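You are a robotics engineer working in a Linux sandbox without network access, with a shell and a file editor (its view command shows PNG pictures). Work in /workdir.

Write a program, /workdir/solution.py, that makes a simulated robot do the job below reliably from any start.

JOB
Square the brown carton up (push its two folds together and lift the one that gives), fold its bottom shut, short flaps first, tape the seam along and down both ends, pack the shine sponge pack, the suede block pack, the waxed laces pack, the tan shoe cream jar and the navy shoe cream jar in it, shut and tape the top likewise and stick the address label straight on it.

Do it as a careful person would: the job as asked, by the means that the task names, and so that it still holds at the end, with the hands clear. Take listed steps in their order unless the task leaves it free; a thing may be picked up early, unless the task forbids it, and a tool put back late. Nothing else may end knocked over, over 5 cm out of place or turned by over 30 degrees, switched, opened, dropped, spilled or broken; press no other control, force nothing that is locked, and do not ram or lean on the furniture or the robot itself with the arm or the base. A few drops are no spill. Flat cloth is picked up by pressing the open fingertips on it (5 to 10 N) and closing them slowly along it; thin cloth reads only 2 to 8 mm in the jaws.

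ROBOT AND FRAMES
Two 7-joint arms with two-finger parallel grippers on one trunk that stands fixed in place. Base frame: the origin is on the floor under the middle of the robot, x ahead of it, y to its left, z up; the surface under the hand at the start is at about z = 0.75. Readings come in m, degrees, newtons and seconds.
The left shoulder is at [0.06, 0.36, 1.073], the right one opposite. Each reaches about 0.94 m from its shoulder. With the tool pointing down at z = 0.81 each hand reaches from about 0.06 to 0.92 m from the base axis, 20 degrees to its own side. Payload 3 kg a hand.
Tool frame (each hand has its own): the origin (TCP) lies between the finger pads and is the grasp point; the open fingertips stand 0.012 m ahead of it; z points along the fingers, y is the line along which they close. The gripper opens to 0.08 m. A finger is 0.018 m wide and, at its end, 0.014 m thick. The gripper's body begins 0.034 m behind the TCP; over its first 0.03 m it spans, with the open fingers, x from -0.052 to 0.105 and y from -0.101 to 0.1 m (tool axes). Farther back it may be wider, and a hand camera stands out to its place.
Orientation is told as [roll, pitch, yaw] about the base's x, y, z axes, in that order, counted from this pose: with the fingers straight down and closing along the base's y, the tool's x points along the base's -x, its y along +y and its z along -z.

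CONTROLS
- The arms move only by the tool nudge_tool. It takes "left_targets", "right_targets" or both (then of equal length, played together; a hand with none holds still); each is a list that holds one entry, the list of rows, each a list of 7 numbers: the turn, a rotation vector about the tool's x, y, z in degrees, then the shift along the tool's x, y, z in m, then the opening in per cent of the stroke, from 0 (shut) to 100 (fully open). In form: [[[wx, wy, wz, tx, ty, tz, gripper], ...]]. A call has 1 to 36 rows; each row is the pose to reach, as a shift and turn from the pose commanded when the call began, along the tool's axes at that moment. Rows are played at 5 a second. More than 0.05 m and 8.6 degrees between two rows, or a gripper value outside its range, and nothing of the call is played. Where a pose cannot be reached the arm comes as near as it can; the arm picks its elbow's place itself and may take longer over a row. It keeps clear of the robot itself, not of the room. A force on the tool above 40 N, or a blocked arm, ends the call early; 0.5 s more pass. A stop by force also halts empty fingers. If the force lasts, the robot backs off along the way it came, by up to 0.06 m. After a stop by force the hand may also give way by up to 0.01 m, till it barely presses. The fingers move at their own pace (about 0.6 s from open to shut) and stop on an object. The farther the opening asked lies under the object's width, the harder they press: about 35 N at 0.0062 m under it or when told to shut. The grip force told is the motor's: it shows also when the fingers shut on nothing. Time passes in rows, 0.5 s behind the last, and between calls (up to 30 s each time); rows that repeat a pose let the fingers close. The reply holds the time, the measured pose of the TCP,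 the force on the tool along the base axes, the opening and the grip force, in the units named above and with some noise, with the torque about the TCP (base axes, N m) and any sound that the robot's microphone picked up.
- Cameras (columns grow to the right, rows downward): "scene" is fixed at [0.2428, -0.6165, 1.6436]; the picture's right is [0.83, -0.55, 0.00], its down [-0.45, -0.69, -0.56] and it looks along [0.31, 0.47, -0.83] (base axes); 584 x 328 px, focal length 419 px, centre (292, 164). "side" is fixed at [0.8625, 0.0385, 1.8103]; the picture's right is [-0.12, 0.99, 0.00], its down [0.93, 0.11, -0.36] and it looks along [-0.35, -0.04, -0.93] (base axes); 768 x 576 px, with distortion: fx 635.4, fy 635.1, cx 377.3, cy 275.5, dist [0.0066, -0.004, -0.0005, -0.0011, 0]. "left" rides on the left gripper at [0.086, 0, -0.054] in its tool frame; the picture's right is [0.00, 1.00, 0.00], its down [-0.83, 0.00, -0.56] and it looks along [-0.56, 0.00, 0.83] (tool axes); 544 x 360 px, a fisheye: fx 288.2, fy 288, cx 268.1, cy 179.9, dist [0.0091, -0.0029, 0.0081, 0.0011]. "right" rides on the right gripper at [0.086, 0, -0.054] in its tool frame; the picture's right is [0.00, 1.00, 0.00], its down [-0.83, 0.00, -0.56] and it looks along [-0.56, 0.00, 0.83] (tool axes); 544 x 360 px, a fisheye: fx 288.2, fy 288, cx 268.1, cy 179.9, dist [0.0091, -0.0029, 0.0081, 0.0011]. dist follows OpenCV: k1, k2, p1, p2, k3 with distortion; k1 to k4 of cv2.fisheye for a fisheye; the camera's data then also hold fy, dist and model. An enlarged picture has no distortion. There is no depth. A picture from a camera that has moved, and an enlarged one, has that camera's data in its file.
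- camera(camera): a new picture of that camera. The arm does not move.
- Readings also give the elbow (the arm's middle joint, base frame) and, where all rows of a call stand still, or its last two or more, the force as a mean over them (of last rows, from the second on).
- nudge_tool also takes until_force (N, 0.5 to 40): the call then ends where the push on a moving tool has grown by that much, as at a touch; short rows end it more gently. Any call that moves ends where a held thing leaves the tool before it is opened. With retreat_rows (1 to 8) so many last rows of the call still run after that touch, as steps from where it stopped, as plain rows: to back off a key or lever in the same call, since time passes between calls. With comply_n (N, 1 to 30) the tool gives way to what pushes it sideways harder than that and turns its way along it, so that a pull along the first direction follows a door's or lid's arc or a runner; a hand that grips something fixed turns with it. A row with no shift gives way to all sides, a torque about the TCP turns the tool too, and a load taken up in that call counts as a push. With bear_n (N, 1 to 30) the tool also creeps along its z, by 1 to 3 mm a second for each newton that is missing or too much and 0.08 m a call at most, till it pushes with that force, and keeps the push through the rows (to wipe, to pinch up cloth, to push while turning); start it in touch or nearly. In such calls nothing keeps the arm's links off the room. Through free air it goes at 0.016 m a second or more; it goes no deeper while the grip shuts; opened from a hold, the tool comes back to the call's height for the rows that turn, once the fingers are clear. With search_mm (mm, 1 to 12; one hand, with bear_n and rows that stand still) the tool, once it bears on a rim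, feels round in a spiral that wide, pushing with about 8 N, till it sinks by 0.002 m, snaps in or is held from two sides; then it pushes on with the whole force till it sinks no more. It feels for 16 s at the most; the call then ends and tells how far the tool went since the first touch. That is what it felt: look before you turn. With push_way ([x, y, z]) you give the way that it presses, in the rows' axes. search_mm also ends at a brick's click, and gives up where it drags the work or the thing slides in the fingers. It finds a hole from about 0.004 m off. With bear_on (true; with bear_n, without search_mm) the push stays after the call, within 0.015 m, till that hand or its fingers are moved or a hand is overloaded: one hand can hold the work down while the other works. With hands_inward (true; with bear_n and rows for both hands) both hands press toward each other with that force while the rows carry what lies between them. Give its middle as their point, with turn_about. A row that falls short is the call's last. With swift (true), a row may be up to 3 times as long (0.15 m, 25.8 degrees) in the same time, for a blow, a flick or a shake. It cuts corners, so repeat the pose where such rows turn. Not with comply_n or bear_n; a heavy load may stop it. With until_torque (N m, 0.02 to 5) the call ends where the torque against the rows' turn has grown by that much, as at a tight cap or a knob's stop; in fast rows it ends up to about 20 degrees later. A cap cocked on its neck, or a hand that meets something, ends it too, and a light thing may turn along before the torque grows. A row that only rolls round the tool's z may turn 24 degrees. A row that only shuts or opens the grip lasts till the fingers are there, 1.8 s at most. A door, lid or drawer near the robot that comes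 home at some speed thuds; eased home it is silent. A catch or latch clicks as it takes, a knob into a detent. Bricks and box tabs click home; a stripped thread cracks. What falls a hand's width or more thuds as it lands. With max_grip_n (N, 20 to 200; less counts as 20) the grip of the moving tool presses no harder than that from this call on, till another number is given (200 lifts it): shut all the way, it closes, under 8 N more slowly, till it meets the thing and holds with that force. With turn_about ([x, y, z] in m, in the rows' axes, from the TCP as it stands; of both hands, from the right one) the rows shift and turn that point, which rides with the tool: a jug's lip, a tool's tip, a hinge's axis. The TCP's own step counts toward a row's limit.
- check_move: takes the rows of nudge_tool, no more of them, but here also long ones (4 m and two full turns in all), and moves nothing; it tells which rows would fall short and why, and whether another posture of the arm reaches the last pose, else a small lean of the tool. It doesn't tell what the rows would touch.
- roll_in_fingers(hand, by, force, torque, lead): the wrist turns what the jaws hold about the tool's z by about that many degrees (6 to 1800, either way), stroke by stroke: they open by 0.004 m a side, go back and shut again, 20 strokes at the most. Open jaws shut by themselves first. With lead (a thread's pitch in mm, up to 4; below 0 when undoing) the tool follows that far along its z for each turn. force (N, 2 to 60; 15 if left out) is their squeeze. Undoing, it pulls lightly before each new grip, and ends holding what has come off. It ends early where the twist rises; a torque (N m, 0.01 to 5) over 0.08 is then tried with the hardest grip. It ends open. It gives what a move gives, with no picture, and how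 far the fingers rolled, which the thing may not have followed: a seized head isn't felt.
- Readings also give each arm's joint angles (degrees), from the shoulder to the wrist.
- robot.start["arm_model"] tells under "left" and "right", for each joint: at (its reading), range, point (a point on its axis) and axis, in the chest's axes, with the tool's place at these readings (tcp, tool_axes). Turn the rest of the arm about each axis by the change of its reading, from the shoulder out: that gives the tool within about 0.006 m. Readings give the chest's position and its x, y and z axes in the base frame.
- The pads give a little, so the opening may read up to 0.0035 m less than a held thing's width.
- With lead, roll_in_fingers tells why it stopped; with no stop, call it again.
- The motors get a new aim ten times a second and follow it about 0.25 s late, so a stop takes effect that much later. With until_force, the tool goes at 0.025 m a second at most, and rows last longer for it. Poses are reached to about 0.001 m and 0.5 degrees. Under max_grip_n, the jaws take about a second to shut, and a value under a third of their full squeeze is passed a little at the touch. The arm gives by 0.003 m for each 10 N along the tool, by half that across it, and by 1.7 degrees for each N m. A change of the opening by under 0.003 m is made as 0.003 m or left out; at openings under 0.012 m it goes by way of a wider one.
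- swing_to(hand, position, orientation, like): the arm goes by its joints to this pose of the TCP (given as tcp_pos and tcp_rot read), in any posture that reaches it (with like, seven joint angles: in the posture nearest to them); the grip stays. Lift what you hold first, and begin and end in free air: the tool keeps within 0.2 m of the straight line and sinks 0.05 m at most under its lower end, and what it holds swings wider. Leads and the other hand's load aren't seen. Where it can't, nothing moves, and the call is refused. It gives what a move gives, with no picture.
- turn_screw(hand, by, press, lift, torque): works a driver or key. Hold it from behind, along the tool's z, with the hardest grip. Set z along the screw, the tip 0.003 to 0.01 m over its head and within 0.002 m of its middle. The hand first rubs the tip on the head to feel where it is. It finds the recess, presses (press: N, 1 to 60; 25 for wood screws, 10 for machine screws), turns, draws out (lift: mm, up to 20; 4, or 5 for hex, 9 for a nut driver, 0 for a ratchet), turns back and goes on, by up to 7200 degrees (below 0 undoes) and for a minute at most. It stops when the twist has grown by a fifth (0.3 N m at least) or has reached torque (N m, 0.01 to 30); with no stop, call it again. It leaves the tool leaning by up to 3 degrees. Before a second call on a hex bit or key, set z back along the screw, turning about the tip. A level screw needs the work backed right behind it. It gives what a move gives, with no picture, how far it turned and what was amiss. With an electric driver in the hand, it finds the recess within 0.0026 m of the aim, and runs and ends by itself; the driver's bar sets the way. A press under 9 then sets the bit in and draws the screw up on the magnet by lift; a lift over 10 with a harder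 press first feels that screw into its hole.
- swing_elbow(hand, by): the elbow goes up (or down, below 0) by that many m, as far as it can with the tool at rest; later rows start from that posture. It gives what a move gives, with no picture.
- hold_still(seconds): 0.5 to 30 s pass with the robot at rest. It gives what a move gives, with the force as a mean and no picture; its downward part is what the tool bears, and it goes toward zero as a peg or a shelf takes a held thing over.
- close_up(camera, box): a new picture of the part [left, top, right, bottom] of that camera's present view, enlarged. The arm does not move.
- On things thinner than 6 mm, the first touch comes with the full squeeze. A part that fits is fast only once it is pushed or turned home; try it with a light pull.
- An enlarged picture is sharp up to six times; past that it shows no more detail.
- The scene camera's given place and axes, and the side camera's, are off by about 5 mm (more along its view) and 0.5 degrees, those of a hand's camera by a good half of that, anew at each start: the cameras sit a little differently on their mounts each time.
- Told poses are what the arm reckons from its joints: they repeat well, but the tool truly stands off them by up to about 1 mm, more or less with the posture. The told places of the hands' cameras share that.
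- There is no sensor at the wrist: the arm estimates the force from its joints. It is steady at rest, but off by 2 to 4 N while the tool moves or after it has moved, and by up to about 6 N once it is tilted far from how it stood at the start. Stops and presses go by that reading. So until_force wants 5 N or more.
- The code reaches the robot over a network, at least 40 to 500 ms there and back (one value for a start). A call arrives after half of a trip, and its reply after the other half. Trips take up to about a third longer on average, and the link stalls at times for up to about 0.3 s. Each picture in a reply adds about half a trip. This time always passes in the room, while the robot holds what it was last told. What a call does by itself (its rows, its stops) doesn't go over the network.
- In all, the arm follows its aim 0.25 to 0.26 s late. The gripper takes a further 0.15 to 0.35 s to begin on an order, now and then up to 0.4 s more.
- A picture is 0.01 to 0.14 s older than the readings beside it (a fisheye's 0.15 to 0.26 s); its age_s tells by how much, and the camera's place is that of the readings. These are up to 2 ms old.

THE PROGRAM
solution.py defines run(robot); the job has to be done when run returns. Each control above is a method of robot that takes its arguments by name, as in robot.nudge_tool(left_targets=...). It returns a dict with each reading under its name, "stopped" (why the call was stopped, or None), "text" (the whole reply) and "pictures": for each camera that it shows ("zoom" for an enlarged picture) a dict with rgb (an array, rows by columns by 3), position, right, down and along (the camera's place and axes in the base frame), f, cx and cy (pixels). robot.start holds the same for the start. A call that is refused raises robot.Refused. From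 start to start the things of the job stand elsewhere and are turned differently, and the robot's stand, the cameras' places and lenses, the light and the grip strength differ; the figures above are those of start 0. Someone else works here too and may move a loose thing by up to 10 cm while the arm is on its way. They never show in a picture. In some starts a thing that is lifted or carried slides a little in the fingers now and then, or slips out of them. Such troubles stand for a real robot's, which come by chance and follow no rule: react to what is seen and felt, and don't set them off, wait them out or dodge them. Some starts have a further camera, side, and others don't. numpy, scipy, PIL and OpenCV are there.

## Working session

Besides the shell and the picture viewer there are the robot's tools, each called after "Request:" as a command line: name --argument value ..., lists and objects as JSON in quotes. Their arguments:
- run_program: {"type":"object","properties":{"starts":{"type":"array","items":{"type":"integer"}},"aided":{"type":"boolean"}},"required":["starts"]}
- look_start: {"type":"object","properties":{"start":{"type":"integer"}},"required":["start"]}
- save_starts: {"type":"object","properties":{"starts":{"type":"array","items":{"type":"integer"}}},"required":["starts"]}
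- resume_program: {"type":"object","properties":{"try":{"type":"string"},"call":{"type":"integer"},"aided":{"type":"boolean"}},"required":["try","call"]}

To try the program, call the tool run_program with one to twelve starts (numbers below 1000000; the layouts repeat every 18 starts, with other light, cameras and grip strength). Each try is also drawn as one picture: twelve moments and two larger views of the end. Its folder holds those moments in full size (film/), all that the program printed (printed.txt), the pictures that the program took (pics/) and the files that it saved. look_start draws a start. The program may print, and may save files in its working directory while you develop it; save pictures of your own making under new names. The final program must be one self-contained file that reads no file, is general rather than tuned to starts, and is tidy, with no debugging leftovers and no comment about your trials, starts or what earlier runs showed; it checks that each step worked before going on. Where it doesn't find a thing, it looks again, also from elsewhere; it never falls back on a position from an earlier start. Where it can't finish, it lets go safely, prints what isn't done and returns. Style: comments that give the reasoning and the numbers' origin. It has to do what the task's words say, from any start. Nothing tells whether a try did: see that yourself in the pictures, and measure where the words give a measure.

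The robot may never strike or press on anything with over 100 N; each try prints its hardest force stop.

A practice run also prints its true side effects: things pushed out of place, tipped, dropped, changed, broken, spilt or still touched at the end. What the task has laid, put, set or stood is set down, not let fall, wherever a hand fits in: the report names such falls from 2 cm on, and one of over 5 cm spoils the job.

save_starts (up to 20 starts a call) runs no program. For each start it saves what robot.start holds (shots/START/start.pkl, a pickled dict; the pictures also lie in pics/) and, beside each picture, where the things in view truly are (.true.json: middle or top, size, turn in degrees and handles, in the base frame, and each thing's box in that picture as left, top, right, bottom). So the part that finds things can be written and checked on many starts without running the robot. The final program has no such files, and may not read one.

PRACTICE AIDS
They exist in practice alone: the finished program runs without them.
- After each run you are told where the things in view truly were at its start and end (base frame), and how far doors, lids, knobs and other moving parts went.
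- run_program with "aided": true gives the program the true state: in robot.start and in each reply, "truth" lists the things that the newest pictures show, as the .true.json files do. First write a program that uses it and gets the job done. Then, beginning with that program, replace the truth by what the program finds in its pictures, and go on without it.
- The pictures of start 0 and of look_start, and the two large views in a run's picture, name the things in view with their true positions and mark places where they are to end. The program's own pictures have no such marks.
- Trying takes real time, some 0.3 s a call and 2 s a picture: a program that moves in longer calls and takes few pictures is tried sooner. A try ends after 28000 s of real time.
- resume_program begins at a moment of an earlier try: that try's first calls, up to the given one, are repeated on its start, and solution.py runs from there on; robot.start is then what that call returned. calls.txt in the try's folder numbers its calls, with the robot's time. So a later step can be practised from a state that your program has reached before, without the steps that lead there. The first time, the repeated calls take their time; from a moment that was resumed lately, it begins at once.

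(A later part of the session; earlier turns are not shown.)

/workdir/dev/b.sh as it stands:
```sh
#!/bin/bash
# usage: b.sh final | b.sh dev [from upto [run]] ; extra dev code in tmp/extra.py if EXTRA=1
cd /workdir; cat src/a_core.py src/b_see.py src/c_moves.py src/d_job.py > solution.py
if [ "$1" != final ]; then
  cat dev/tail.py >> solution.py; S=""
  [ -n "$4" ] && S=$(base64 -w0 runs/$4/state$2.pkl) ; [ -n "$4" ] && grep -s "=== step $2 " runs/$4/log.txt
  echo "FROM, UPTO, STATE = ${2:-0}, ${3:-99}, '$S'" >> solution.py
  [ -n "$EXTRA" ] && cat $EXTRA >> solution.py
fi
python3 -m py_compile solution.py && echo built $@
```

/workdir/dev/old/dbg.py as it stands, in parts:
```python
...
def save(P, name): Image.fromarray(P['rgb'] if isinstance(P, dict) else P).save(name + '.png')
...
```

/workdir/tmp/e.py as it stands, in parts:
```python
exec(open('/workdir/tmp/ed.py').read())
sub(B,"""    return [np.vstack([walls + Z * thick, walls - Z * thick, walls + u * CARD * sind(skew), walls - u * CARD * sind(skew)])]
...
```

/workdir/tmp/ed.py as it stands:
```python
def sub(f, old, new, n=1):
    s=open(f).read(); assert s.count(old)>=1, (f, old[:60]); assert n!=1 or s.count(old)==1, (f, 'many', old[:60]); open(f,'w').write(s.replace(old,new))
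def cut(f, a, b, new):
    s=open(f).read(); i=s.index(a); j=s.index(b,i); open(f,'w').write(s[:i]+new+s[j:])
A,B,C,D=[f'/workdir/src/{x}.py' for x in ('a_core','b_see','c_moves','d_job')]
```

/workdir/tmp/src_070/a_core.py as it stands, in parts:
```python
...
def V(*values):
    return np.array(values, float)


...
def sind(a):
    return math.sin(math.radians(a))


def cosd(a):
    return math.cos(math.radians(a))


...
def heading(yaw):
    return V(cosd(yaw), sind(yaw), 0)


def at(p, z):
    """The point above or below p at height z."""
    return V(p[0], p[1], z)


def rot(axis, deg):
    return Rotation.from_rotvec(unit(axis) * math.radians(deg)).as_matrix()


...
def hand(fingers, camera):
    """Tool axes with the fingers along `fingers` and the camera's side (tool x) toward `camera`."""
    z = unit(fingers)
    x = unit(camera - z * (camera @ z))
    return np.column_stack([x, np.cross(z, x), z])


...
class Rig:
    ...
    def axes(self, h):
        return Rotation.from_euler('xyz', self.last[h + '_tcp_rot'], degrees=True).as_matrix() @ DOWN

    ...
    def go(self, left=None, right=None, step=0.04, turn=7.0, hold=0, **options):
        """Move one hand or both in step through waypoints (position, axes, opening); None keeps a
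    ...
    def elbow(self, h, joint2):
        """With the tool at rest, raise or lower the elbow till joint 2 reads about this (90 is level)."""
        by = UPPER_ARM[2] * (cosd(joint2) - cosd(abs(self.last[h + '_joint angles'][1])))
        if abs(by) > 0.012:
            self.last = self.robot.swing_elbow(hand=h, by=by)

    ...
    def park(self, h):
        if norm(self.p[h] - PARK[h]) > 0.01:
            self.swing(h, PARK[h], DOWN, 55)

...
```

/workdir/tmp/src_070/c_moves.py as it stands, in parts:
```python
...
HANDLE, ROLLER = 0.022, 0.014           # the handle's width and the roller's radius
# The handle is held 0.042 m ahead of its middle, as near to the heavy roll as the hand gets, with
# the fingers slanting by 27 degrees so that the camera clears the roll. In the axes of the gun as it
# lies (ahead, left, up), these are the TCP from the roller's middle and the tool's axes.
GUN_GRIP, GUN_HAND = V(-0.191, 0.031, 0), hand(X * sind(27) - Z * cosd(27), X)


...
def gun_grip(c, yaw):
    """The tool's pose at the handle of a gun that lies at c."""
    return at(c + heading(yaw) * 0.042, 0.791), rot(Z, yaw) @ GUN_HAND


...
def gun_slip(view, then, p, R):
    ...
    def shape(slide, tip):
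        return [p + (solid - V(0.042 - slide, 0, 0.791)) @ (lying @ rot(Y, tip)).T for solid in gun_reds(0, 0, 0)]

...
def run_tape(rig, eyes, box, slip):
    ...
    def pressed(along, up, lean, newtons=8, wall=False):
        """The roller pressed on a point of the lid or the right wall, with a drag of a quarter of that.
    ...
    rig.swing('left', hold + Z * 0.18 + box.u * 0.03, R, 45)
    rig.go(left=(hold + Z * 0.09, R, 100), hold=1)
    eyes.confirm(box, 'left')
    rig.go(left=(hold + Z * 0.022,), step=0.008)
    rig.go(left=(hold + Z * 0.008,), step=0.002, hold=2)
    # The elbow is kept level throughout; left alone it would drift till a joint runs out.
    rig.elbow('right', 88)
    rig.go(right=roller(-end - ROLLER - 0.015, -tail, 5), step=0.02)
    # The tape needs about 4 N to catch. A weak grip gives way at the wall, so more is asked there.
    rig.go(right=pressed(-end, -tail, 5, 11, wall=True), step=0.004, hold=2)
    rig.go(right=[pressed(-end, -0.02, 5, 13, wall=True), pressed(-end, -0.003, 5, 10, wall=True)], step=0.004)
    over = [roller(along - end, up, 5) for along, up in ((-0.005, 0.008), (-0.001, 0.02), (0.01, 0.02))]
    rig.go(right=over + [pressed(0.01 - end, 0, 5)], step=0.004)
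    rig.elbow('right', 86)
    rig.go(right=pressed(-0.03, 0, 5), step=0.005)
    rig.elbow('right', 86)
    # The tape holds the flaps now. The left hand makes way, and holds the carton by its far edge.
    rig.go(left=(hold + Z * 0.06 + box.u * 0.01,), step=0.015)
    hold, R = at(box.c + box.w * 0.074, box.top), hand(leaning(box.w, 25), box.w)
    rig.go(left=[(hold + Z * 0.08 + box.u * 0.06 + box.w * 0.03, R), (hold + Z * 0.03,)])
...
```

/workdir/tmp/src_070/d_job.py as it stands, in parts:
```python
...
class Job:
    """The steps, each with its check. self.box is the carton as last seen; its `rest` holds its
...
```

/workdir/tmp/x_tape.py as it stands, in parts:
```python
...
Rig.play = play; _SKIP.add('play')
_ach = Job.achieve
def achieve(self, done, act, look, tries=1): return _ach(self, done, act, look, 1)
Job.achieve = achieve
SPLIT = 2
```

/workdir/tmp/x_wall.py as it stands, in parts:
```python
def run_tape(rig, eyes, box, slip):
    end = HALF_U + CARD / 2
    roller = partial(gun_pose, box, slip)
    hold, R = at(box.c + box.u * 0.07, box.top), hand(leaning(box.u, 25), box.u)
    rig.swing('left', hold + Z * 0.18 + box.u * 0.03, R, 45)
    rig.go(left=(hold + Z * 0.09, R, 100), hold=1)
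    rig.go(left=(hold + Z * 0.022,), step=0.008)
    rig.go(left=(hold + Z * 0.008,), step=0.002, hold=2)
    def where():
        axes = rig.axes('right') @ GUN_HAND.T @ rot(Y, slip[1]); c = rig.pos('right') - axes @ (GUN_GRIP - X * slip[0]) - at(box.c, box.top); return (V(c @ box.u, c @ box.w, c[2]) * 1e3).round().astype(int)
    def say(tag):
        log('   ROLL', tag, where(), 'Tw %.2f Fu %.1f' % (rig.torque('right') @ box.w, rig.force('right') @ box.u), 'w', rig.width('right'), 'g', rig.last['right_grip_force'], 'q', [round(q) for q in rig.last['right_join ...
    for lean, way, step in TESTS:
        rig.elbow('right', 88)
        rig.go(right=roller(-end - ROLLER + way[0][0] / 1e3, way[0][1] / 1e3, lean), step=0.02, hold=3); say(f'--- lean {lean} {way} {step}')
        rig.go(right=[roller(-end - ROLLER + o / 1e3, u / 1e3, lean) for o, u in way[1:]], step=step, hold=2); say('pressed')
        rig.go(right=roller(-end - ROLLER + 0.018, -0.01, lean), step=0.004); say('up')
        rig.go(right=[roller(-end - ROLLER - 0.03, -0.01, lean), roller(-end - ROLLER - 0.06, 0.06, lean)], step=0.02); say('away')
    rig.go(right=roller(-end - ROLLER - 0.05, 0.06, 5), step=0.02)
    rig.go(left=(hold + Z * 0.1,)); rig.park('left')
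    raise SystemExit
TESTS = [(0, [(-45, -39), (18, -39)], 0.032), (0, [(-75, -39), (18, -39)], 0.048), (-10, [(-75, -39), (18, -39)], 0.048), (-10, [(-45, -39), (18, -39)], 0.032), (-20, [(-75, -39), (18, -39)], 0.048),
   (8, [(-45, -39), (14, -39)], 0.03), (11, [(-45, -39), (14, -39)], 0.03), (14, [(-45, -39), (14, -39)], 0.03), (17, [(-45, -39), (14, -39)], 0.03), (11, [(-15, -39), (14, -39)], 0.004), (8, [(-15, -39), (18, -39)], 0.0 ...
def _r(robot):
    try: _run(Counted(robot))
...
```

Request:
resume_program --try "070_start155" --call 346 --aided false

```text
start 155: the program ran to its end; ended at 945 s after 86 calls; force stops 0; side effects: gun is still touched; picture: runs/075_start155/film.png
truly, at the start (base frame, m): brown carton middle [0.683, 0.116, 0.752], turned -84.0 degrees; shine sponge pack middle [0.698, 0.342, 0.777], turned -92.0 degrees; brown carton inside top [0.639, 0.111, 0.838], turned -84.0 degrees; suede block pack middle [0.69, 0.447, 0.772], turned 4.0 degrees; waxed laces pack middle [0.594, 0.297, 0.77], turned 1.0 degrees; tan shoe cream jar middle [0.57, 0.454, 0.779], turned -89.0 degrees; navy shoe cream jar middle [0.572, 0.374, 0.779], turned -89.0 degrees; address label middle [0.671, -0.406, 0.834], turned -91.0 degrees; brown carton back bottom flap middle [0.607, -0.063, 0.762], turned to 0.0 degrees (shut 90.0, open 0.0); brown carton right bottom flap middle [0.614, -0.097, 0.755], turned to -0.0 degrees (shut 90.0, open 0.0); brown carton back wall middle [0.7, -0.053, 0.762], turned to 178.0 degrees (shut 90.0, open 0.0); brown carton front bottom flap middle [0.59, 0.106, 0.752], turned to 0.0 degrees (shut 90.0, open 0.0); brown carton left bottom flap middle [0.59, 0.142, 0.759], turned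 to 0.0 degrees (shut 90.0, open 0.0); brown carton left wall middle [0.679, 0.151, 0.759], turned to 2.0 degrees (shut 90.0, open 0.0); brown carton back top flap middle [0.794, -0.044, 0.762], turned to 0.0 degrees (shut 90.0, open 0.0); brown carton front top flap middle [0.776, 0.125, 0.752], turned to 0.0 degrees (shut 90.0, open 0.0)
truly, at the end (base frame, m): brown carton middle [0.658, 0.082, 0.802], turned -40.0 degrees; shine sponge pack middle [0.624, 0.039, 0.772], turned 50.0 degrees; suede block pack middle [0.624, 0.038, 0.803], turned 50.0 degrees; waxed laces pack middle [0.623, 0.038, 0.827], turned -130.0 degrees; navy shoe cream jar middle [0.574, -0.021, 0.813], turned -155.0 degrees; address label middle [0.671, -0.406, 0.834], turned -91.0 degrees; red tape gun middle [0.778, -0.132, 1.043], turned -62.0 degrees; brown carton right top flap middle [0.664, -0.037, 0.848], turned to 90.9 degrees (shut 90.0, open 0.0); brown carton back top flap middle [0.572, -0.027, 0.879], turned to 53.4 degrees (shut 90.0, open 0.0); brown carton front top flap middle [0.636, 0.055, 0.879], turned to 53.4 degrees (shut 90.0, open 0.0); brown carton right wall middle [0.697, -0.064, 0.802], turned to 88.9 degrees (shut 90.0, open 0.0); brown carton right bottom flap middle [0.664, -0.037, 0.755], turned to 89.8 degrees (shut 90.0, open 0.0); brown carton back wall middle [0.549, -0.053, 0.802], turned to 91.1 degrees (shut 90.0, open 0.0); brown carton left top flap middle [0.544, 0.065, 0.849], turned to 89.8 degrees (shut 90.0, open 0.0); order board middle [0.639, 0.381, 0.754], turned -89.0 degrees; carton leaflet middle [1.055, -0.166, 0.883], turned -92.0 degrees
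truly, parts that move: brown carton back bottom flap turns from 90 (shut) to 0 (open) degrees: 0 at the start, 0 to 90.1 on the way, 90 at the end; brown carton right bottom flap turns from 90 (shut) to 0 (open) degrees: -0 at the start, -0 to 89.8 on the way, 89.8 at the end; brown carton back wall turns from 90 (shut) to 0 (open) degrees: 178 at the start, 91.1 to 178 on the way, 91.1 at the end; brown carton front bottom flap turns from 90 (shut) to 0 (open) degrees: 0 at the start, 0 to 0 on the way, 0 at the end; brown carton left bottom flap turns from 90 (shut) to 0 (open) degrees: 0 at the start, 0 to 0 on the way, 0 at the end; brown carton left wall turns from 90 (shut) to 0 (open) degrees: 2 at the start, 2 to 88.9 on the way, 88.9 at the end; brown carton back top flap turns from 90 (shut) to 0 (open) degrees: 0 at the start, 0 to 90.3 on the way, 53.4 at the end; brown carton front top flap turns from 90 (shut) to 0 (open) degrees: 0 at the start, 0 to 90.3 on the way, 53.4 at the end
```

```bash
cd /workdir; grep -E "ROLL|FAULT" $(ls -d runs/* | sort -V | tail -1)/log.txt | sed -E 's/ g [0-9.]+ q \[[^]]*\]//' | cut -c1-150 | head -80
```

```text
   ROLL --- lean 0 [(-45, -39), (18, -39)] 0.032 [-183    0  -39] Tw 0.14 Fu -1.8 w 0.022 []
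   ROLL pressed [-126   -1  -39] Tw -0.35 Fu -6.5 w 0.0229 []
   ROLL up [-125    0  -11] Tw -0.44 Fu -5.2 w 0.0229 []
   ROLL away [-197   -1   60] Tw 0.15 Fu -1.0 w 0.022 []
   ROLL --- lean 0 [(-75, -39), (18, -39)] 0.048 [-212    0  -39] Tw 0.15 Fu -1.6 w 0.022 []
   ROLL pressed [-127   -1  -40] Tw -0.55 Fu -4.3 w 0.0229 []
   ROLL up [-126   -1  -11] Tw -0.36 Fu -4.5 w 0.0229 []
   ROLL away [-198   -1   60] Tw 0.09 Fu -1.1 w 0.022 []
   ROLL --- lean -10 [(-75, -39), (18, -39)] 0.048 [-213    0  -39] Tw 0.16 Fu -1.4 w 0.022 []
   ROLL pressed [-125   -1  -41] Tw -0.57 Fu -4.4 w 0.0232 []
   ROLL up [-125    0  -11] Tw -0.36 Fu -6.0 w 0.0232 []
   ROLL away [-198    0   60] Tw 0.20 Fu -0.8 w 0.022 []
   ROLL --- lean -10 [(-45, -39), (18, -39)] 0.032 [-183   -1  -39] Tw 0.14 Fu -0.8 w 0.022 []
   ROLL pressed [-124   -1  -40] Tw -0.65 Fu -3.3 w 0.0232 ['heard: rip']
   ROLL up [-124   -1  -12] Tw -0.41 Fu -4.0 w 0.0232 []
   ROLL away [-198   -1   61] Tw 0.05 Fu -2.1 w 0.022 ['heard: snap']
   ROLL --- lean -20 [(-75, -39), (18, -39)] 0.048 [-213    0  -39] Tw 0.01 Fu -0.2 w 0.022 []
   ROLL pressed [-126   -1  -42] Tw -0.53 Fu -4.5 w 0.0235 []
   ROLL up [-125   -1  -12] Tw -0.42 Fu -5.5 w 0.0235 []
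   ROLL away [-198    0   60] Tw -0.21 Fu -0.6 w 0.022 []
   ROLL --- lean 8 [(-45, -39), (14, -39)] 0.03 [-183    0  -38] Tw 0.42 Fu -2.8 w 0.022 []
   ROLL pressed [-131    0  -38] Tw -0.39 Fu -5.3 w 0.0223 []
   ROLL up [-127    0  -10] Tw -0.47 Fu -5.1 w 0.0226 []
   ROLL away [-199    0   60] Tw 0.40 Fu -1.3 w 0.022 []
   ROLL --- lean 11 [(-45, -39), (14, -39)] 0.03 [-183    0  -39] Tw 0.16 Fu 0.4 w 0.022 []
   ROLL pressed [-131    1  -38] Tw -0.30 Fu -6.3 w 0.0223 []
   ROLL up [-127    0  -10] Tw -0.53 Fu -3.8 w 0.0226 []
   ROLL away [-198    0   60] Tw 0.29 Fu -1.4 w 0.022 []
   ROLL --- lean 14 [(-45, -39), (14, -39)] 0.03 [-183    0  -38] Tw 0.18 Fu -0.2 w 0.022 []
   ROLL pressed [-131    0  -38] Tw -0.51 Fu -4.6 w 0.022 []
   ROLL up [-127    0   -9] Tw -0.34 Fu -6.1 w 0.0226 []
   ROLL away [-198    1   61] Tw 0.42 Fu -1.0 w 0.022 []
   ROLL --- lean 17 [(-45, -39), (14, -39)] 0.03 [-183    0  -39] Tw 0.36 Fu -1.6 w 0.022 []
   ROLL pressed [-131    0  -38] Tw -0.35 Fu -6.3 w 0.0223 []
   ROLL up [-127    0   -9] Tw -0.36 Fu -3.4 w 0.0223 ['heard: rip']
   ROLL away [-198    0   61] Tw 0.44 Fu -1.9 w 0.022 ['heard: snap']
   ROLL --- lean 11 [(-15, -39), (14, -39)] 0.004 [-154    0  -38] Tw 0.42 Fu -2.4 w 0.022 []
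   ROLL pressed [-132    0  -38] Tw -0.43 Fu -5.5 w 0.022 []
   ROLL up [-128    0   -9] Tw -0.30 Fu -5.6 w 0.0223 []
   ROLL away [-198    0   61] Tw 0.24 Fu -0.7 w 0.022 []
   ROLL --- lean 8 [(-15, -39), (18, -39)] 0.004 [-154   -1  -38] Tw 0.18 Fu -0.8 w 0.022 []
   ROLL pressed [-127    0  -39] Tw -0.41 Fu -5.1 w 0.0226 []
   ROLL up [-126   -1  -10] Tw -0.42 Fu -3.9 w 0.0226 []
   ROLL away [-199    1   60] Tw 0.30 Fu -1.7 w 0.022 []
   ROLL --- lean 14 [(-15, -39), (12, -39)] 0.004 [-153    0  -38] Tw 0.37 Fu -1.4 w 0.022 []
   ROLL pressed [-132    0  -38] Tw -0.22 Fu -4.9 w 0.022 []
   ROLL up [-127    0   -9] Tw -0.42 Fu -4.5 w 0.0223 []
   ROLL away [-199    0   60] Tw 0.26 Fu -0.4 w 0.022 []
```

```bash
cd /workdir; python3 - <<'E'
s=open('tmp/x_wall.py').read()
a=s.index("    for lean, way, step in TESTS"); b=s.index("    rig.go(left=(hold + Z * 0.1,))")
s=s[:a]+'''    rig.elbow('right', 88)
    rig.go(right=roller(-end + 0.012, 0.04, 0), step=0.02); say('over lid')
    rig.go(right=roller(-end + 0.012, 0.012, 0), step=0.004, hold=1); say('on lid')
    rig.go(right=[roller(-end, 0.02, 0), roller(-end - 0.016, 0.012, 0), roller(-end - 0.018, -0.008, 0)], step=0.004); say('round')
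    rig.go(right=roller(-end - ROLLER + 0.009, -0.008, 0), step=0.004); say('wall')
    for up in (-0.02, -0.032, -0.044, -0.05):
        rig.go(right=roller(-end - ROLLER + 0.009, up, 0), step=0.004); say('down')
    rig.go(right=[roller(-end - ROLLER - 0.03, -0.05, 0), roller(-end - ROLLER - 0.06, 0.06, 0)], step=0.02); say('away')
    rig.go(left=(hold + Z * 0.1,)); rig.park('left')
    return
'''+s[b:]
a=s.index("TESTS = [")
s=s[:a]+'''
_ach = Job.achieve
def achieve(self, done, act, look, tries=1): return _ach(self, done, act, look, 1)
Job.achieve = achieve
'''
open('tmp/x_c.py','w').write(s)
E
EXTRA=tmp/x_c.py dev/b.sh dev 9 9 070_start155
```

```text
built dev 9 9 070_start155
```

Request:
resume_program --try "070_start155" --call 346 --aided false

```text
start 155: the program ran to its end; ended at 880 s after 50 calls; force stops 0; side effects: none; picture: runs/076_start155/film.png
truly, at the start (base frame, m): brown carton middle [0.683, 0.116, 0.752], turned -84.0 degrees; shine sponge pack middle [0.698, 0.342, 0.777], turned -92.0 degrees; brown carton inside top [0.639, 0.111, 0.838], turned -84.0 degrees; suede block pack middle [0.69, 0.447, 0.772], turned 4.0 degrees; waxed laces pack middle [0.594, 0.297, 0.77], turned 1.0 degrees; tan shoe cream jar middle [0.57, 0.454, 0.779], turned -89.0 degrees; navy shoe cream jar middle [0.572, 0.374, 0.779], turned -89.0 degrees; address label middle [0.671, -0.406, 0.834], turned -91.0 degrees; brown carton back bottom flap middle [0.607, -0.063, 0.762], turned to 0.0 degrees (shut 90.0, open 0.0); brown carton right bottom flap middle [0.614, -0.097, 0.755], turned to -0.0 degrees (shut 90.0, open 0.0); brown carton back wall middle [0.7, -0.053, 0.762], turned to 178.0 degrees (shut 90.0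, open 0.0); brown carton front bottom flap middle [0.59, 0.106, 0.752], turned to 0.0 degrees (shut 90.0, open 0.0); brown carton left bottom flap middle [0.59, 0.142, 0.759], turned to 0.0 degrees (shut 90.0, open 0.0); brown carton left wall middle [0.679, 0.151, 0.759], turned to 2.0 degrees (shut 90.0, open 0.0); brown carton back top flap middle [0.794, -0.044, 0.762], turned to 0.0 degrees (shut 90.0, open 0.0); brown carton front top flap middle [0.776, 0.125, 0.752], turned to 0.0 degrees (shut 90.0, open 0.0)
truly, at the end (base frame, m): brown carton middle [0.659, 0.082, 0.802], turned -40.0 degrees; shine sponge pack middle [0.624, 0.038, 0.772], turned 50.0 degrees; suede block pack middle [0.624, 0.038, 0.802], turned 50.0 degrees; waxed laces pack middle [0.624, 0.038, 0.826], turned -130.0 degrees; navy shoe cream jar middle [0.574, -0.022, 0.813], turned -155.0 degrees; address label middle [0.671, -0.406, 0.834], turned -91.0 degrees; label feeder middle [0.697, -0.407, 0.796], turned -91.0 degrees; order board middle [0.639, 0.381, 0.754], turned -89.0 degrees; tape gun board middle [0.748, -0.336, 0.754], turned -91.0 degrees; beige rag middle [0.692, -0.619, 0.767], its own corners [[0.703, -0.625, 0.753], [0.775, -0.666, 0.753], [0.625, -0.721, 0.757], [0.62, -0.579, 0.753]], 38% lying open; brown carton front top flap middle [0.636, 0.055, 0.879], turned to 53.4 degrees (shut 90.0, open 0.0)
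truly, parts that move: brown carton back bottom flap turns from 90 (shut) to 0 (open) degrees: 0 at the start, 0 to 90 on the way, 90 at the end; brown carton right bottom flap turns from 90 (shut) to 0 (open) degrees: -0 at the start, -0 to 89.8 on the way, 89.8 at the end; brown carton back wall turns from 90 (shut) to 0 (open) degrees: 178 at the start, 91.1 to 178 on the way, 91.1 at the end; brown carton front bottom flap turns from 90 (shut) to 0 (open) degrees: 0 at the start, 0 to 0 on the way, 0 at the end; brown carton left bottom flap turns from 90 (shut) to 0 (open) degrees: 0 at the start, 0 to 0 on the way, 0 at the end; brown carton left wall turns from 90 (shut) to 0 (open) degrees: 2 at the start, 2 to 88.9 on the way, 88.9 at the end; brown carton back top flap turns from 90 (shut) to 0 (open) degrees: 0 at the start, 0 to 90.3 on the way, 53.5 at the end; brown carton front top flap turns from 90 (shut) to 0 (open) degrees: 0 at the start, 0 to 90.3 on the way, 53.4 at the end
Stopped, as it did not take. Not done: tape its top.
```

```bash
cd /workdir; R=$(ls -d runs/* | sort -V | tail -1); grep -E "ROLL|FAULT" $R/log.txt | sed -E 's/ g [0-9.]+ q \[[^]]*\]//' | cut -c1-150 | head -80; P=$(ls $R/pics/*right.png | tail -1); python3 -c "
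from PIL import Image
Image.open('$P').crop((130,50,430,320)).resize((900,810),Image.LANCZOS).save('tmp/a.png')"
```

```text
   ROLL over lid [-112   -1   39] Tw 0.34 Fu -2.6 w 0.022 []
   ROLL on lid [-111    0   17] Tw 0.43 Fu -3.0 w 0.022 ['heard: rip']
   ROLL round [-142   -1   -8] Tw 0.16 Fu -1.1 w 0.022 ['heard: snap']
   ROLL wall [-135   -1   -9] Tw -0.35 Fu -4.8 w 0.022 []
   ROLL down [-135   -1  -21] Tw -0.19 Fu -5.7 w 0.022 []
   ROLL down [-135   -1  -33] Tw -0.41 Fu -5.1 w 0.022 []
   ROLL down [-135   -1  -45] Tw -0.47 Fu -4.3 w 0.022 []
   ROLL down [-135   -1  -51] Tw -0.36 Fu -4.6 w 0.022 []
   ROLL away [-198   -1   60] Tw 0.28 Fu -2.6 w 0.022 []
[392] FAULT tape_seam:1643 it did not take 
```

View /workdir/tmp/a.png

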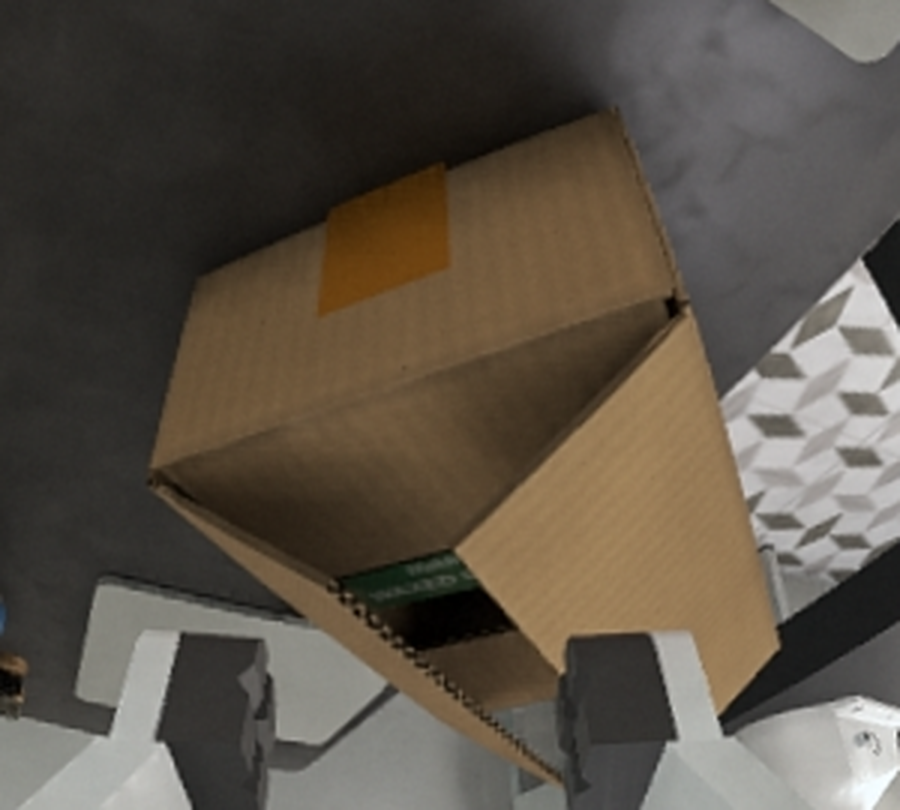

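```bash
cd /workdir; cat > tmp/e1.py <<'E'
exec(open('/workdir/tmp/ed.py').read())
sub(C,"""GUN_GRIP, GUN_HAND = V(-0.191, 0.031, 0), hand(X * sind(27) - Z * cosd(27), X)""","""GUN_HELD, GUN_HAND = V(0.042, 0, 0.791), hand(X * sind(27) - Z * cosd(27), X)
GUN_GRIP = GUN_HELD - V(0.233, -0.031, 0.791)""")
sub(C,"return at(c + heading(yaw) * 0.042, 0.791), rot(Z, yaw) @ GUN_HAND","return c + rot(Z, yaw) @ GUN_HELD, rot(Z, yaw) @ GUN_HAND")
sub(C,"(solid - V(0.042 - slide, 0, 0.791))","(solid - GUN_HELD + X * slide)")
E
python3 tmp/e1.py; python3 - <<'E'
s=open('/workdir/tmp/x_wall.py').read()
a=s.index("TESTS = ["); b=s.index("def _r")
s=s[:a]+'''GUN_HELD = V(0.051, 0, 0.788); GUN_GRIP = GUN_HELD - V(0.233, -0.031, 0.791)
TESTS = [(l, [(-15, -39), (22, -39)], 0.004) for l in (10, 5, 0, -5, -10, -20)] + [(-55, [(-15, -25), (0, -25), (6, -42)], 0.003), (-55, [(-15, -25), (0, -25), (12, -46)], 0.003), (-45, [(-15, -25), (0, -25), (12, -46)], 0.003)]
'''+s[b:]
s=s.replace("rig.go(right=roller(-end - ROLLER + 0.018, -0.01, lean), step=0.004); say('up')","rig.go(right=roller(-end - ROLLER + (0.018 if lean > -30 else 0.003), -0.01, lean), step=0.004); say('up')")
open('/workdir/tmp/x_wall.py','w').write(s)
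E
EXTRA=tmp/x_wall.py dev/b.sh dev 9 9 070_start155
```

```text
built dev 9 9 070_start155
```

Request:
resume_program --try "070_start155" --call 346 --aided false

```text
start 155: the program ran to its end; ended at 932 s after 71 calls; force stops 0; side effects: gun is still touched; picture: runs/077_start155/film.png
truly, at the start (base frame, m): brown carton middle [0.683, 0.116, 0.752], turned -84.0 degrees; shine sponge pack middle [0.698, 0.342, 0.777], turned -92.0 degrees; brown carton inside top [0.639, 0.111, 0.838], turned -84.0 degrees; suede block pack middle [0.69, 0.447, 0.772], turned 4.0 degrees; waxed laces pack middle [0.594, 0.297, 0.77], turned 1.0 degrees; tan shoe cream jar middle [0.57, 0.454, 0.779], turned -89.0 degrees; navy shoe cream jar middle [0.572, 0.374, 0.779], turned -89.0 degrees; address label middle [0.671, -0.406, 0.834], turned -91.0 degrees; brown carton back bottom flap middle [0.607, -0.063, 0.762], turned to 0.0 degrees (shut 90.0, open 0.0); brown carton right bottom flap middle [0.614, -0.097, 0.755], turned to -0.0 degrees (shut 90.0, open 0.0); brown carton back wall middle [0.7, -0.053, 0.762], turned to 178.0 degrees (shut 90.0, open 0.0); brown carton front bottom flap middle [0.59, 0.106, 0.752], turned to 0.0 degrees (shut 90.0, open 0.0); brown carton left bottom flap middle [0.59, 0.142, 0.759], turned to 0.0 degrees (shut 90.0, open 0.0); brown carton left wall middle [0.679, 0.151, 0.759], turned to 2.0 degrees (shut 90.0, open 0.0); brown carton back top flap middle [0.794, -0.044, 0.762], turned to 0.0 degrees (shut 90.0, open 0.0); brown carton front top flap middle [0.776, 0.125, 0.752], turned to 0.0 degrees (shut 90.0, open 0.0)
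truly, at the end (base frame, m): brown carton middle [0.659, 0.082, 0.802], turned -40.0 degrees; shine sponge pack middle [0.624, 0.039, 0.772], turned 50.0 degrees; suede block pack middle [0.624, 0.038, 0.803], turned 50.0 degrees; waxed laces pack middle [0.623, 0.038, 0.827], turned -130.0 degrees; navy shoe cream jar middle [0.574, -0.021, 0.813], turned -155.0 degrees; address label middle [0.671, -0.406, 0.834], turned -91.0 degrees; red tape gun middle [0.776, -0.135, 1.037], turned -72.0 degrees; brown carton right top flap middle [0.664, -0.037, 0.848], turned to 90.9 degrees (shut 90.0, open 0.0); brown carton back top flap middle [0.572, -0.027, 0.879], turned to 53.5 degrees (shut 90.0, open 0.0); brown carton front top flap middle [0.636, 0.055, 0.879], turned to 53.4 degrees (shut 90.0, open 0.0); brown carton right wall middle [0.697, -0.064, 0.802], turned to 88.9 degrees (shut 90.0, open 0.0); brown carton right bottom flap middle [0.664, -0.037, 0.755], turned to 89.8 degrees (shut 90.0, open 0.0); brown carton back wall middle [0.549, -0.053, 0.802], turned to 91.1 degrees (shut 90.0, open 0.0); brown carton left top flap middle [0.544, 0.065, 0.849], turned to 89.8 degrees (shut 90.0, open 0.0); order board middle [0.639, 0.381, 0.754], turned -89.0 degrees; carton leaflet middle [1.055, -0.166, 0.883], turned -92.0 degrees
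truly, parts that move: brown carton back bottom flap turns from 90 (shut) to 0 (open) degrees: 0 at the start, 0 to 90.1 on the way, 90.1 at the end; brown carton right bottom flap turns from 90 (shut) to 0 (open) degrees: -0 at the start, -0 to 89.8 on the way, 89.8 at the end; brown carton back wall turns from 90 (shut) to 0 (open) degrees: 178 at the start, 91.1 to 178 on the way, 91.1 at the end; brown carton front bottom flap turns from 90 (shut) to 0 (open) degrees: 0 at the start, 0 to 0 on the way, 0 at the end; brown carton left bottom flap turns from 90 (shut) to 0 (open) degrees: 0 at the start, 0 to 0 on the way, 0 at the end; brown carton left wall turns from 90 (shut) to 0 (open) degrees: 2 at the start, 2 to 88.9 on the way, 88.9 at the end; brown carton back top flap turns from 90 (shut) to 0 (open) degrees: 0 at the start, 0 to 90.3 on the way, 53.5 at the end; brown carton front top flap turns from 90 (shut) to 0 (open) degrees: 0 at the start, 0 to 90.3 on the way, 53.4 at the end
```

```bash
cd /workdir; R=$(ls -d runs/* | sort -V | tail -1); grep -E "ROLL|FAULT|slip|STOP" $R/log.txt | sed -E 's/ g [0-9.]+//' | cut -c1-170 | head -80
```

```text
[365] SEE slip tape:1261 [-0.      0.2429] cpu=0.1
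   ROLL --- lean 10 [(-15, -39), (22, -39)] 0.004 [-153    0  -39] Tw 0.26 Fu -1.4 w 0.022 q [-46, 75, 76, 104, -120, 13, 34] []
   ROLL pressed [-123    0  -39] Tw -0.44 Fu -4.7 w 0.0232 q [-47, 77, 78, 108, -128, 18, 40] ['heard: rip']
   ROLL up [-123   -1  -10] Tw -0.23 Fu -3.6 w 0.0232 q [-48, 73, 80, 109, -122, 18, 38] ['heard: rip']
   ROLL away [-197   -1   60] Tw 0.40 Fu -2.5 w 0.022 q [-49, 68, 81, 103, -90, 15, 11] ['heard: snap']
   ROLL --- lean 5 [(-15, -39), (22, -39)] 0.004 [-153   -1  -39] Tw 0.27 Fu -1.7 w 0.022 q [-48, 83, 80, 104, -111, 17, 22] []
   ROLL pressed [-122   -1  -39] Tw -0.40 Fu -7.0 w 0.0232 q [-49, 83, 81, 108, -120, 20, 30] ['heard: rip']
   ROLL up [-122   -1  -10] Tw -0.19 Fu -4.1 w 0.0232 q [-49, 80, 82, 108, -114, 20, 28] []
   ROLL away [-197    0   60] Tw 0.24 Fu -1.6 w 0.022 q [-50, 80, 88, 101, -89, 24, 5] ['heard: snap']
   ROLL --- lean 0 [(-15, -39), (22, -39)] 0.004 [-153   -1  -39] Tw 0.26 Fu -2.0 w 0.022 q [-48, 83, 78, 103, -99, 15, 15] []
   ROLL pressed [-122   -1  -39] Tw -0.54 Fu -5.7 w 0.0235 q [-48, 83, 79, 106, -110, 16, 26] ['heard: rip']
   ROLL up [-122   -1  -10] Tw -0.22 Fu -2.3 w 0.0235 q [-49, 80, 81, 107, -104, 17, 23] []
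   ROLL away [-197   -1   60] Tw 0.33 Fu -0.8 w 0.022 q [-49, 82, 89, 99, -82, 25, 0] ['heard: snap']
   ROLL --- lean -5 [(-15, -39), (22, -39)] 0.004 [-154   -1  -39] Tw 0.30 Fu -2.0 w 0.022 q [-48, 82, 77, 102, -87, 13, 8] []
   ROLL pressed [-122   -1  -40] Tw -0.48 Fu -4.1 w 0.0235 q [-47, 78, 74, 104, -98, 10, 21] ['heard: rip, snap, rip']
   ROLL up [-122   -1  -10] Tw -0.08 Fu -3.2 w 0.0235 q [-48, 77, 78, 105, -92, 13, 18] []
   ROLL away [-198    0   60] Tw 0.26 Fu -2.7 w 0.022 q [-49, 82, 88, 97, -74, 25, -4] ['heard: snap']
   ROLL --- lean -10 [(-15, -39), (22, -39)] 0.004 [-154   -1  -39] Tw -0.03 Fu 0.6 w 0.022 q [-48, 83, 77, 101, -74, 13, -2] []
   ROLL pressed [-122   -1  -40] Tw -0.55 Fu -5.6 w 0.0235 q [-46, 76, 72, 104, -80, 7, 10] ['heard: rip']
   ROLL up [-122   -1  -11] Tw -0.13 Fu -3.8 w 0.0235 q [-48, 76, 76, 105, -78, 10, 8] []
   ROLL away [-197   -1   60] Tw -0.01 Fu -1.1 w 0.022 q [-48, 82, 88, 95, -64, 25, -9] ['heard: snap']
   ROLL --- lean -20 [(-15, -39), (22, -39)] 0.004 [-153   -1  -39] Tw 0.03 Fu -0.1 w 0.022 q [-48, 86, 78, 98, -56, 16, -14] []
   ROLL pressed [-121    0  -41] Tw -0.79 Fu -5.4 w 0.0241 q [-47, 82, 75, 103, -58, 10, -8] ['heard: rip']
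   ROLL up [-121    0  -10] Tw -0.31 Fu -2.1 w 0.0241 q [-48, 80, 77, 103, -56, 12, -7] []
   ROLL away [-198    0   60] Tw 0.15 Fu -1.2 w 0.022 q [-47, 83, 87, 90, -48, 28, -16] ['heard: snap']
   ROLL --- lean -55 [(-15, -25), (0, -25), (6, -42)] 0.003 [-153    0  -26] Tw -0.26 Fu -0.5 w 0.022 q [-40, 92, 77, 76, -7, 36, -33] []
   ROLL pressed [-137   -1  -44] Tw -0.78 Fu -7.6 w 0.0241 q [-40, 86, 71, 80, 6, 32, -42] ['heard: rip, snap, rip']
   ROLL up [-136   -1  -11] Tw -0.40 Fu -4.2 w 0.0244 q [-40, 84, 72, 81, 7, 33, -39] []
   ROLL away [-198   -1   59] Tw -0.39 Fu -0.8 w 0.0226 q [-35, 80, 72, 64, 7, 46, -33] ['heard: snap']
   ROLL --- lean -55 [(-15, -25), (0, -25), (12, -46)] 0.003 [-153   -1  -25] Tw -0.21 Fu -0.6 w 0.0226 q [-39, 87, 72, 75, 4, 36, -38] []
   ROLL pressed [-133   -1  -46] Tw -0.67 Fu -8.6 w 0.0252 q [-40, 87, 72, 81, 5, 31, -42] ['heard: rip, snap, rip']
   ROLL up [-135   -1  -10] Tw -0.25 Fu -2.6 w 0.0252 q [-41, 84, 72, 81, 6, 33, -39] []
   ROLL away [-198   -1   60] Tw -0.49 Fu -1.2 w 0.0229 q [-35, 80, 72, 64, 7, 46, -33] ['heard: snap']
   ROLL --- lean -45 [(-15, -25), (0, -25), (12, -46)] 0.003 [-153   -1  -25] Tw -0.12 Fu -1.3 w 0.0223 q [-43, 86, 76, 84, -9, 29, -35] []
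   ROLL pressed [-132   -1  -48] Tw -0.66 Fu -5.6 w 0.0246 q [-44, 87, 75, 89, -10, 24, -37] ['heard: rip, snap, rip']
   ROLL up [-136   -1  -11] Tw -0.18 Fu -1.9 w 0.0244 q [-44, 84, 76, 88, -9, 26, -34] []
   ROLL away [-197    0   60] Tw -0.33 Fu -0.6 w 0.0223 q [-40, 80, 78, 74, -7, 38, -32] ['heard: snap']
```

```bash
cd /workdir; R=runs/077_start155; grep -E "take_gun|tape:12" $R/log.txt | cut -c1-170; ls $R/pics | grep right.png | tr '\n' ' '; python3 - <<'E'
from PIL import Image; import glob
f=sorted(glob.glob('/workdir/runs/077_start155/pics/*right.png'))[-3:]
o=Image.new('RGB',(1500,560))
for i,p in enumerate(f): o.paste(Image.open(p).convert('RGB').crop((147,80,397,360)).resize((500,560),Image.LANCZOS),(i*500,0))
o.save('/workdir/tmp/a.png')
E
```

```text
[357] swing take_gun:1161 t=796.3   | r [0.711,-0.24,0.988] [0,27,179] F [1,0,3] T [0.1,0.1,0.1] w 0.08 q [-59,68,89,113,-94,66,-119]
[358] nudge take_gun:1162 t=798.0   | r [0.711,-0.24,0.858] [0,27,179] F [1,0,1] T [0.2,0.0,-0.1] w 0.0365 q [-55,75,76,113,-107,59,-113]
[359] SEE confirm take_gun:1163 tape gun (0.658,-0.240) -1.2 q=0.59 cpu=0.0
[360] nudge take_gun:1164 t=802.2   | r [0.709,-0.241,0.788] [0,27,179] F [1,1,4] T [0.4,0.2,0.1] w 0.0365 q [-53,80,70,110,-114,55,-111]
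[361] nudge take_gun:1165 t=804.2   | r [0.709,-0.241,0.788] [0,27,179] F [2,0,3] T [0.4,0.2,0.1] w 0.022 q [-53,80,70,110,-114,55,-111]
[362] pic right tape:1255 
[363] nudge tape:1258 t=806.4   | r [0.709,-0.241,0.828] [0,27,179] F [2,0,-1] T [0.1,0.3,-0.0] w 0.022 q [-54,77,73,112,-110,57,-112]
[364] nudge tape:1259 t=813.0   | r [0.794,-0.142,1.056] [21,-62,31] F [1,1,-4] T [0.3,-0.2,0.3] w 0.022 q [-49,80,83,98,-65,19,-8]
[365] pic right tape:1261 
[365] SEE slip tape:1261 [-0.      0.2429] cpu=0.1
397_right.png 399_right.png 403_right.png 407_right.png 410_right.png 413_right.png 416_right.png 
```

View /workdir/tmp/a.png

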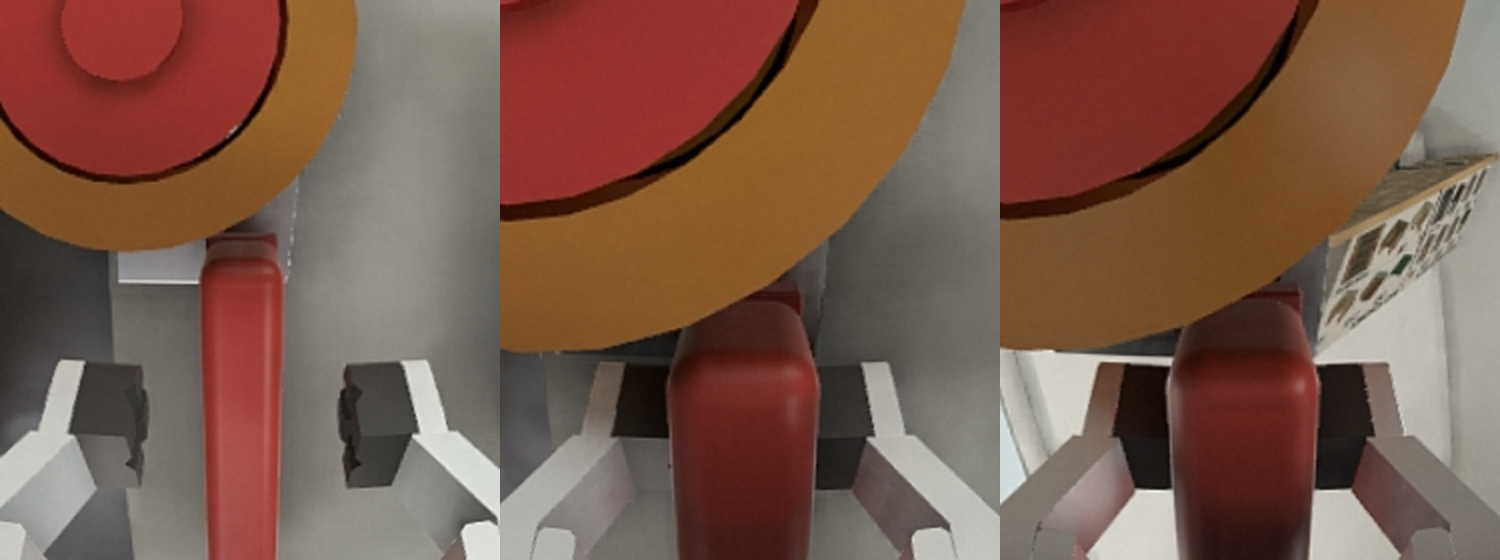

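```bash
cd /workdir; cat > tmp/e1.py <<'E'
exec(open('/workdir/tmp/ed.py').read())
sub(C,"""# The handle is held 0.042 m ahead of its middle, as near to the heavy roll as the hand gets, with
# the fingers slanting by 27 degrees so that the camera clears the roll. In the axes of the gun as it
# lies (ahead, left, up), these are the TCP from the roller's middle and the tool's axes.
GUN_HELD, GUN_HAND = V(0.042, 0, 0.791), hand(X * sind(27) - Z * cosd(27), X)
GUN_GRIP = GUN_HELD - V(0.233, -0.031, 0.791)""","""# A push on the roller prises the jaws open, so the handle is held at its very front and as deep as
# the gripper's body allows, with the fingers slanting by 27 degrees so that the camera clears the
# roll. In the axes of the gun as it lies (ahead of the handle's middle, left, up from the floor):
GUN_HELD, GUN_HAND = V(0.052, 0, 0.7885), hand(X * sind(27) - Z * cosd(27), X)      # the TCP; the tool's axes
GUN_GRIP = GUN_HELD - V(0.233, -0.031, 0.791)       # the TCP from the roller's middle""")
sub(C,"""    # The tape needs about 4 N to catch. A weak grip gives way at the wall, so more is asked there.
    rig.go(right=pressed(-end, -tail, 5, 11, wall=True), step=0.004, hold=2)
    rig.go(right=[pressed(-end, -0.02, 5, 13, wall=True), pressed(-end, -0.003, 5, 10, wall=True)], step=0.004)
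""","""    # The tape needs about 4 N to catch. At the wall a weak grip gives way at little more than that,
    # and it holds best while it is giving way: so more is asked, and more again a third of the way up.
    rig.go(right=pressed(-end, -tail, 5, 10, wall=True), step=0.004, hold=2)
    rig.go(right=pressed(-end, -0.036, 5, 12, wall=True), step=0.004)
    rig.go(right=pressed(-end, -0.036, 5, 14, wall=True), step=0.004, hold=1)
    rig.go(right=[pressed(-end, -0.02, 5, 15, wall=True), pressed(-end, -0.003, 5, 11, wall=True)], step=0.004)
""")
E
python3 tmp/e1.py; dev/b.sh dev 9 9 070_start155
```

```text
built dev 9 9 070_start155
```

Request:
resume_program --try "070_start155" --call 346 --aided false

```text
start 155: the program ran to its end; ended at 914 s after 59 calls; force stops 0; side effects: none; picture: runs/078_start155/film.png
truly, at the start (base frame, m): brown carton middle [0.683, 0.116, 0.752], turned -84.0 degrees; shine sponge pack middle [0.698, 0.342, 0.777], turned -92.0 degrees; brown carton inside top [0.639, 0.111, 0.838], turned -84.0 degrees; suede block pack middle [0.69, 0.447, 0.772], turned 4.0 degrees; waxed laces pack middle [0.594, 0.297, 0.77], turned 1.0 degrees; tan shoe cream jar middle [0.57, 0.454, 0.779], turned -89.0 degrees; navy shoe cream jar middle [0.572, 0.374, 0.779], turned -89.0 degrees; address label middle [0.671, -0.406, 0.834], turned -91.0 degrees; brown carton back bottom flap middle [0.607, -0.063, 0.762], turned to 0.0 degrees (shut 90.0, open 0.0); brown carton right bottom flap middle [0.614, -0.097, 0.755], turned to -0.0 degrees (shut 90.0, open 0.0); brown carton back wall middle [0.7, -0.053, 0.762], turned to 178.0 degrees (shut 90.0, open 0.0); brown carton front bottom flap middle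 [0.59, 0.106, 0.752], turned to 0.0 degrees (shut 90.0, open 0.0); brown carton left bottom flap middle [0.59, 0.142, 0.759], turned to 0.0 degrees (shut 90.0, open 0.0); brown carton left wall middle [0.679, 0.151, 0.759], turned to 2.0 degrees (shut 90.0, open 0.0); brown carton back top flap middle [0.794, -0.044, 0.762], turned to 0.0 degrees (shut 90.0, open 0.0); brown carton front top flap middle [0.776, 0.125, 0.752], turned to 0.0 degrees (shut 90.0, open 0.0)
truly, at the end (base frame, m): brown carton middle [0.659, 0.082, 0.802], turned -40.0 degrees; shine sponge pack middle [0.625, 0.039, 0.771], turned 50.0 degrees; suede block pack middle [0.625, 0.038, 0.802], turned 50.0 degrees; waxed laces pack middle [0.624, 0.038, 0.826], turned -129.0 degrees; address label middle [0.671, -0.406, 0.834], turned -91.0 degrees; label feeder middle [0.697, -0.407, 0.796], turned -91.0 degrees; order board middle [0.639, 0.381, 0.754], turned -89.0 degrees; tape gun board middle [0.748, -0.336, 0.754], turned -91.0 degrees; beige rag middle [0.692, -0.619, 0.767], its own corners [[0.703, -0.625, 0.753], [0.775, -0.666, 0.753], [0.625, -0.721, 0.757], [0.62, -0.579, 0.753]], 38% lying open
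truly, parts that move: brown carton back bottom flap turns from 90 (shut) to 0 (open) degrees: 0 at the start, 0 to 90.1 on the way, 90 at the end; brown carton right bottom flap turns from 90 (shut) to 0 (open) degrees: -0 at the start, -0 to 89.8 on the way, 89.8 at the end; brown carton back wall turns from 90 (shut) to 0 (open) degrees: 178 at the start, 91.1 to 178 on the way, 91.1 at the end; brown carton front bottom flap turns from 90 (shut) to 0 (open) degrees: 0 at the start, 0 to 0 on the way, 0 at the end; brown carton left bottom flap turns from 90 (shut) to 0 (open) degrees: 0 at the start, 0 to 0 on the way, 0 at the end; brown carton left wall turns from 90 (shut) to 0 (open) degrees: 2 at the start, 2 to 88.9 on the way, 88.9 at the end; brown carton back top flap turns from 90 (shut) to 0 (open) degrees: 0 at the start, 0 to 90.3 on the way, 90.2 at the end; brown carton front top flap turns from 90 (shut) to 0 (open) degrees: 0 at the start, 0 to 90.3 on the way, 90.3 at the end
```

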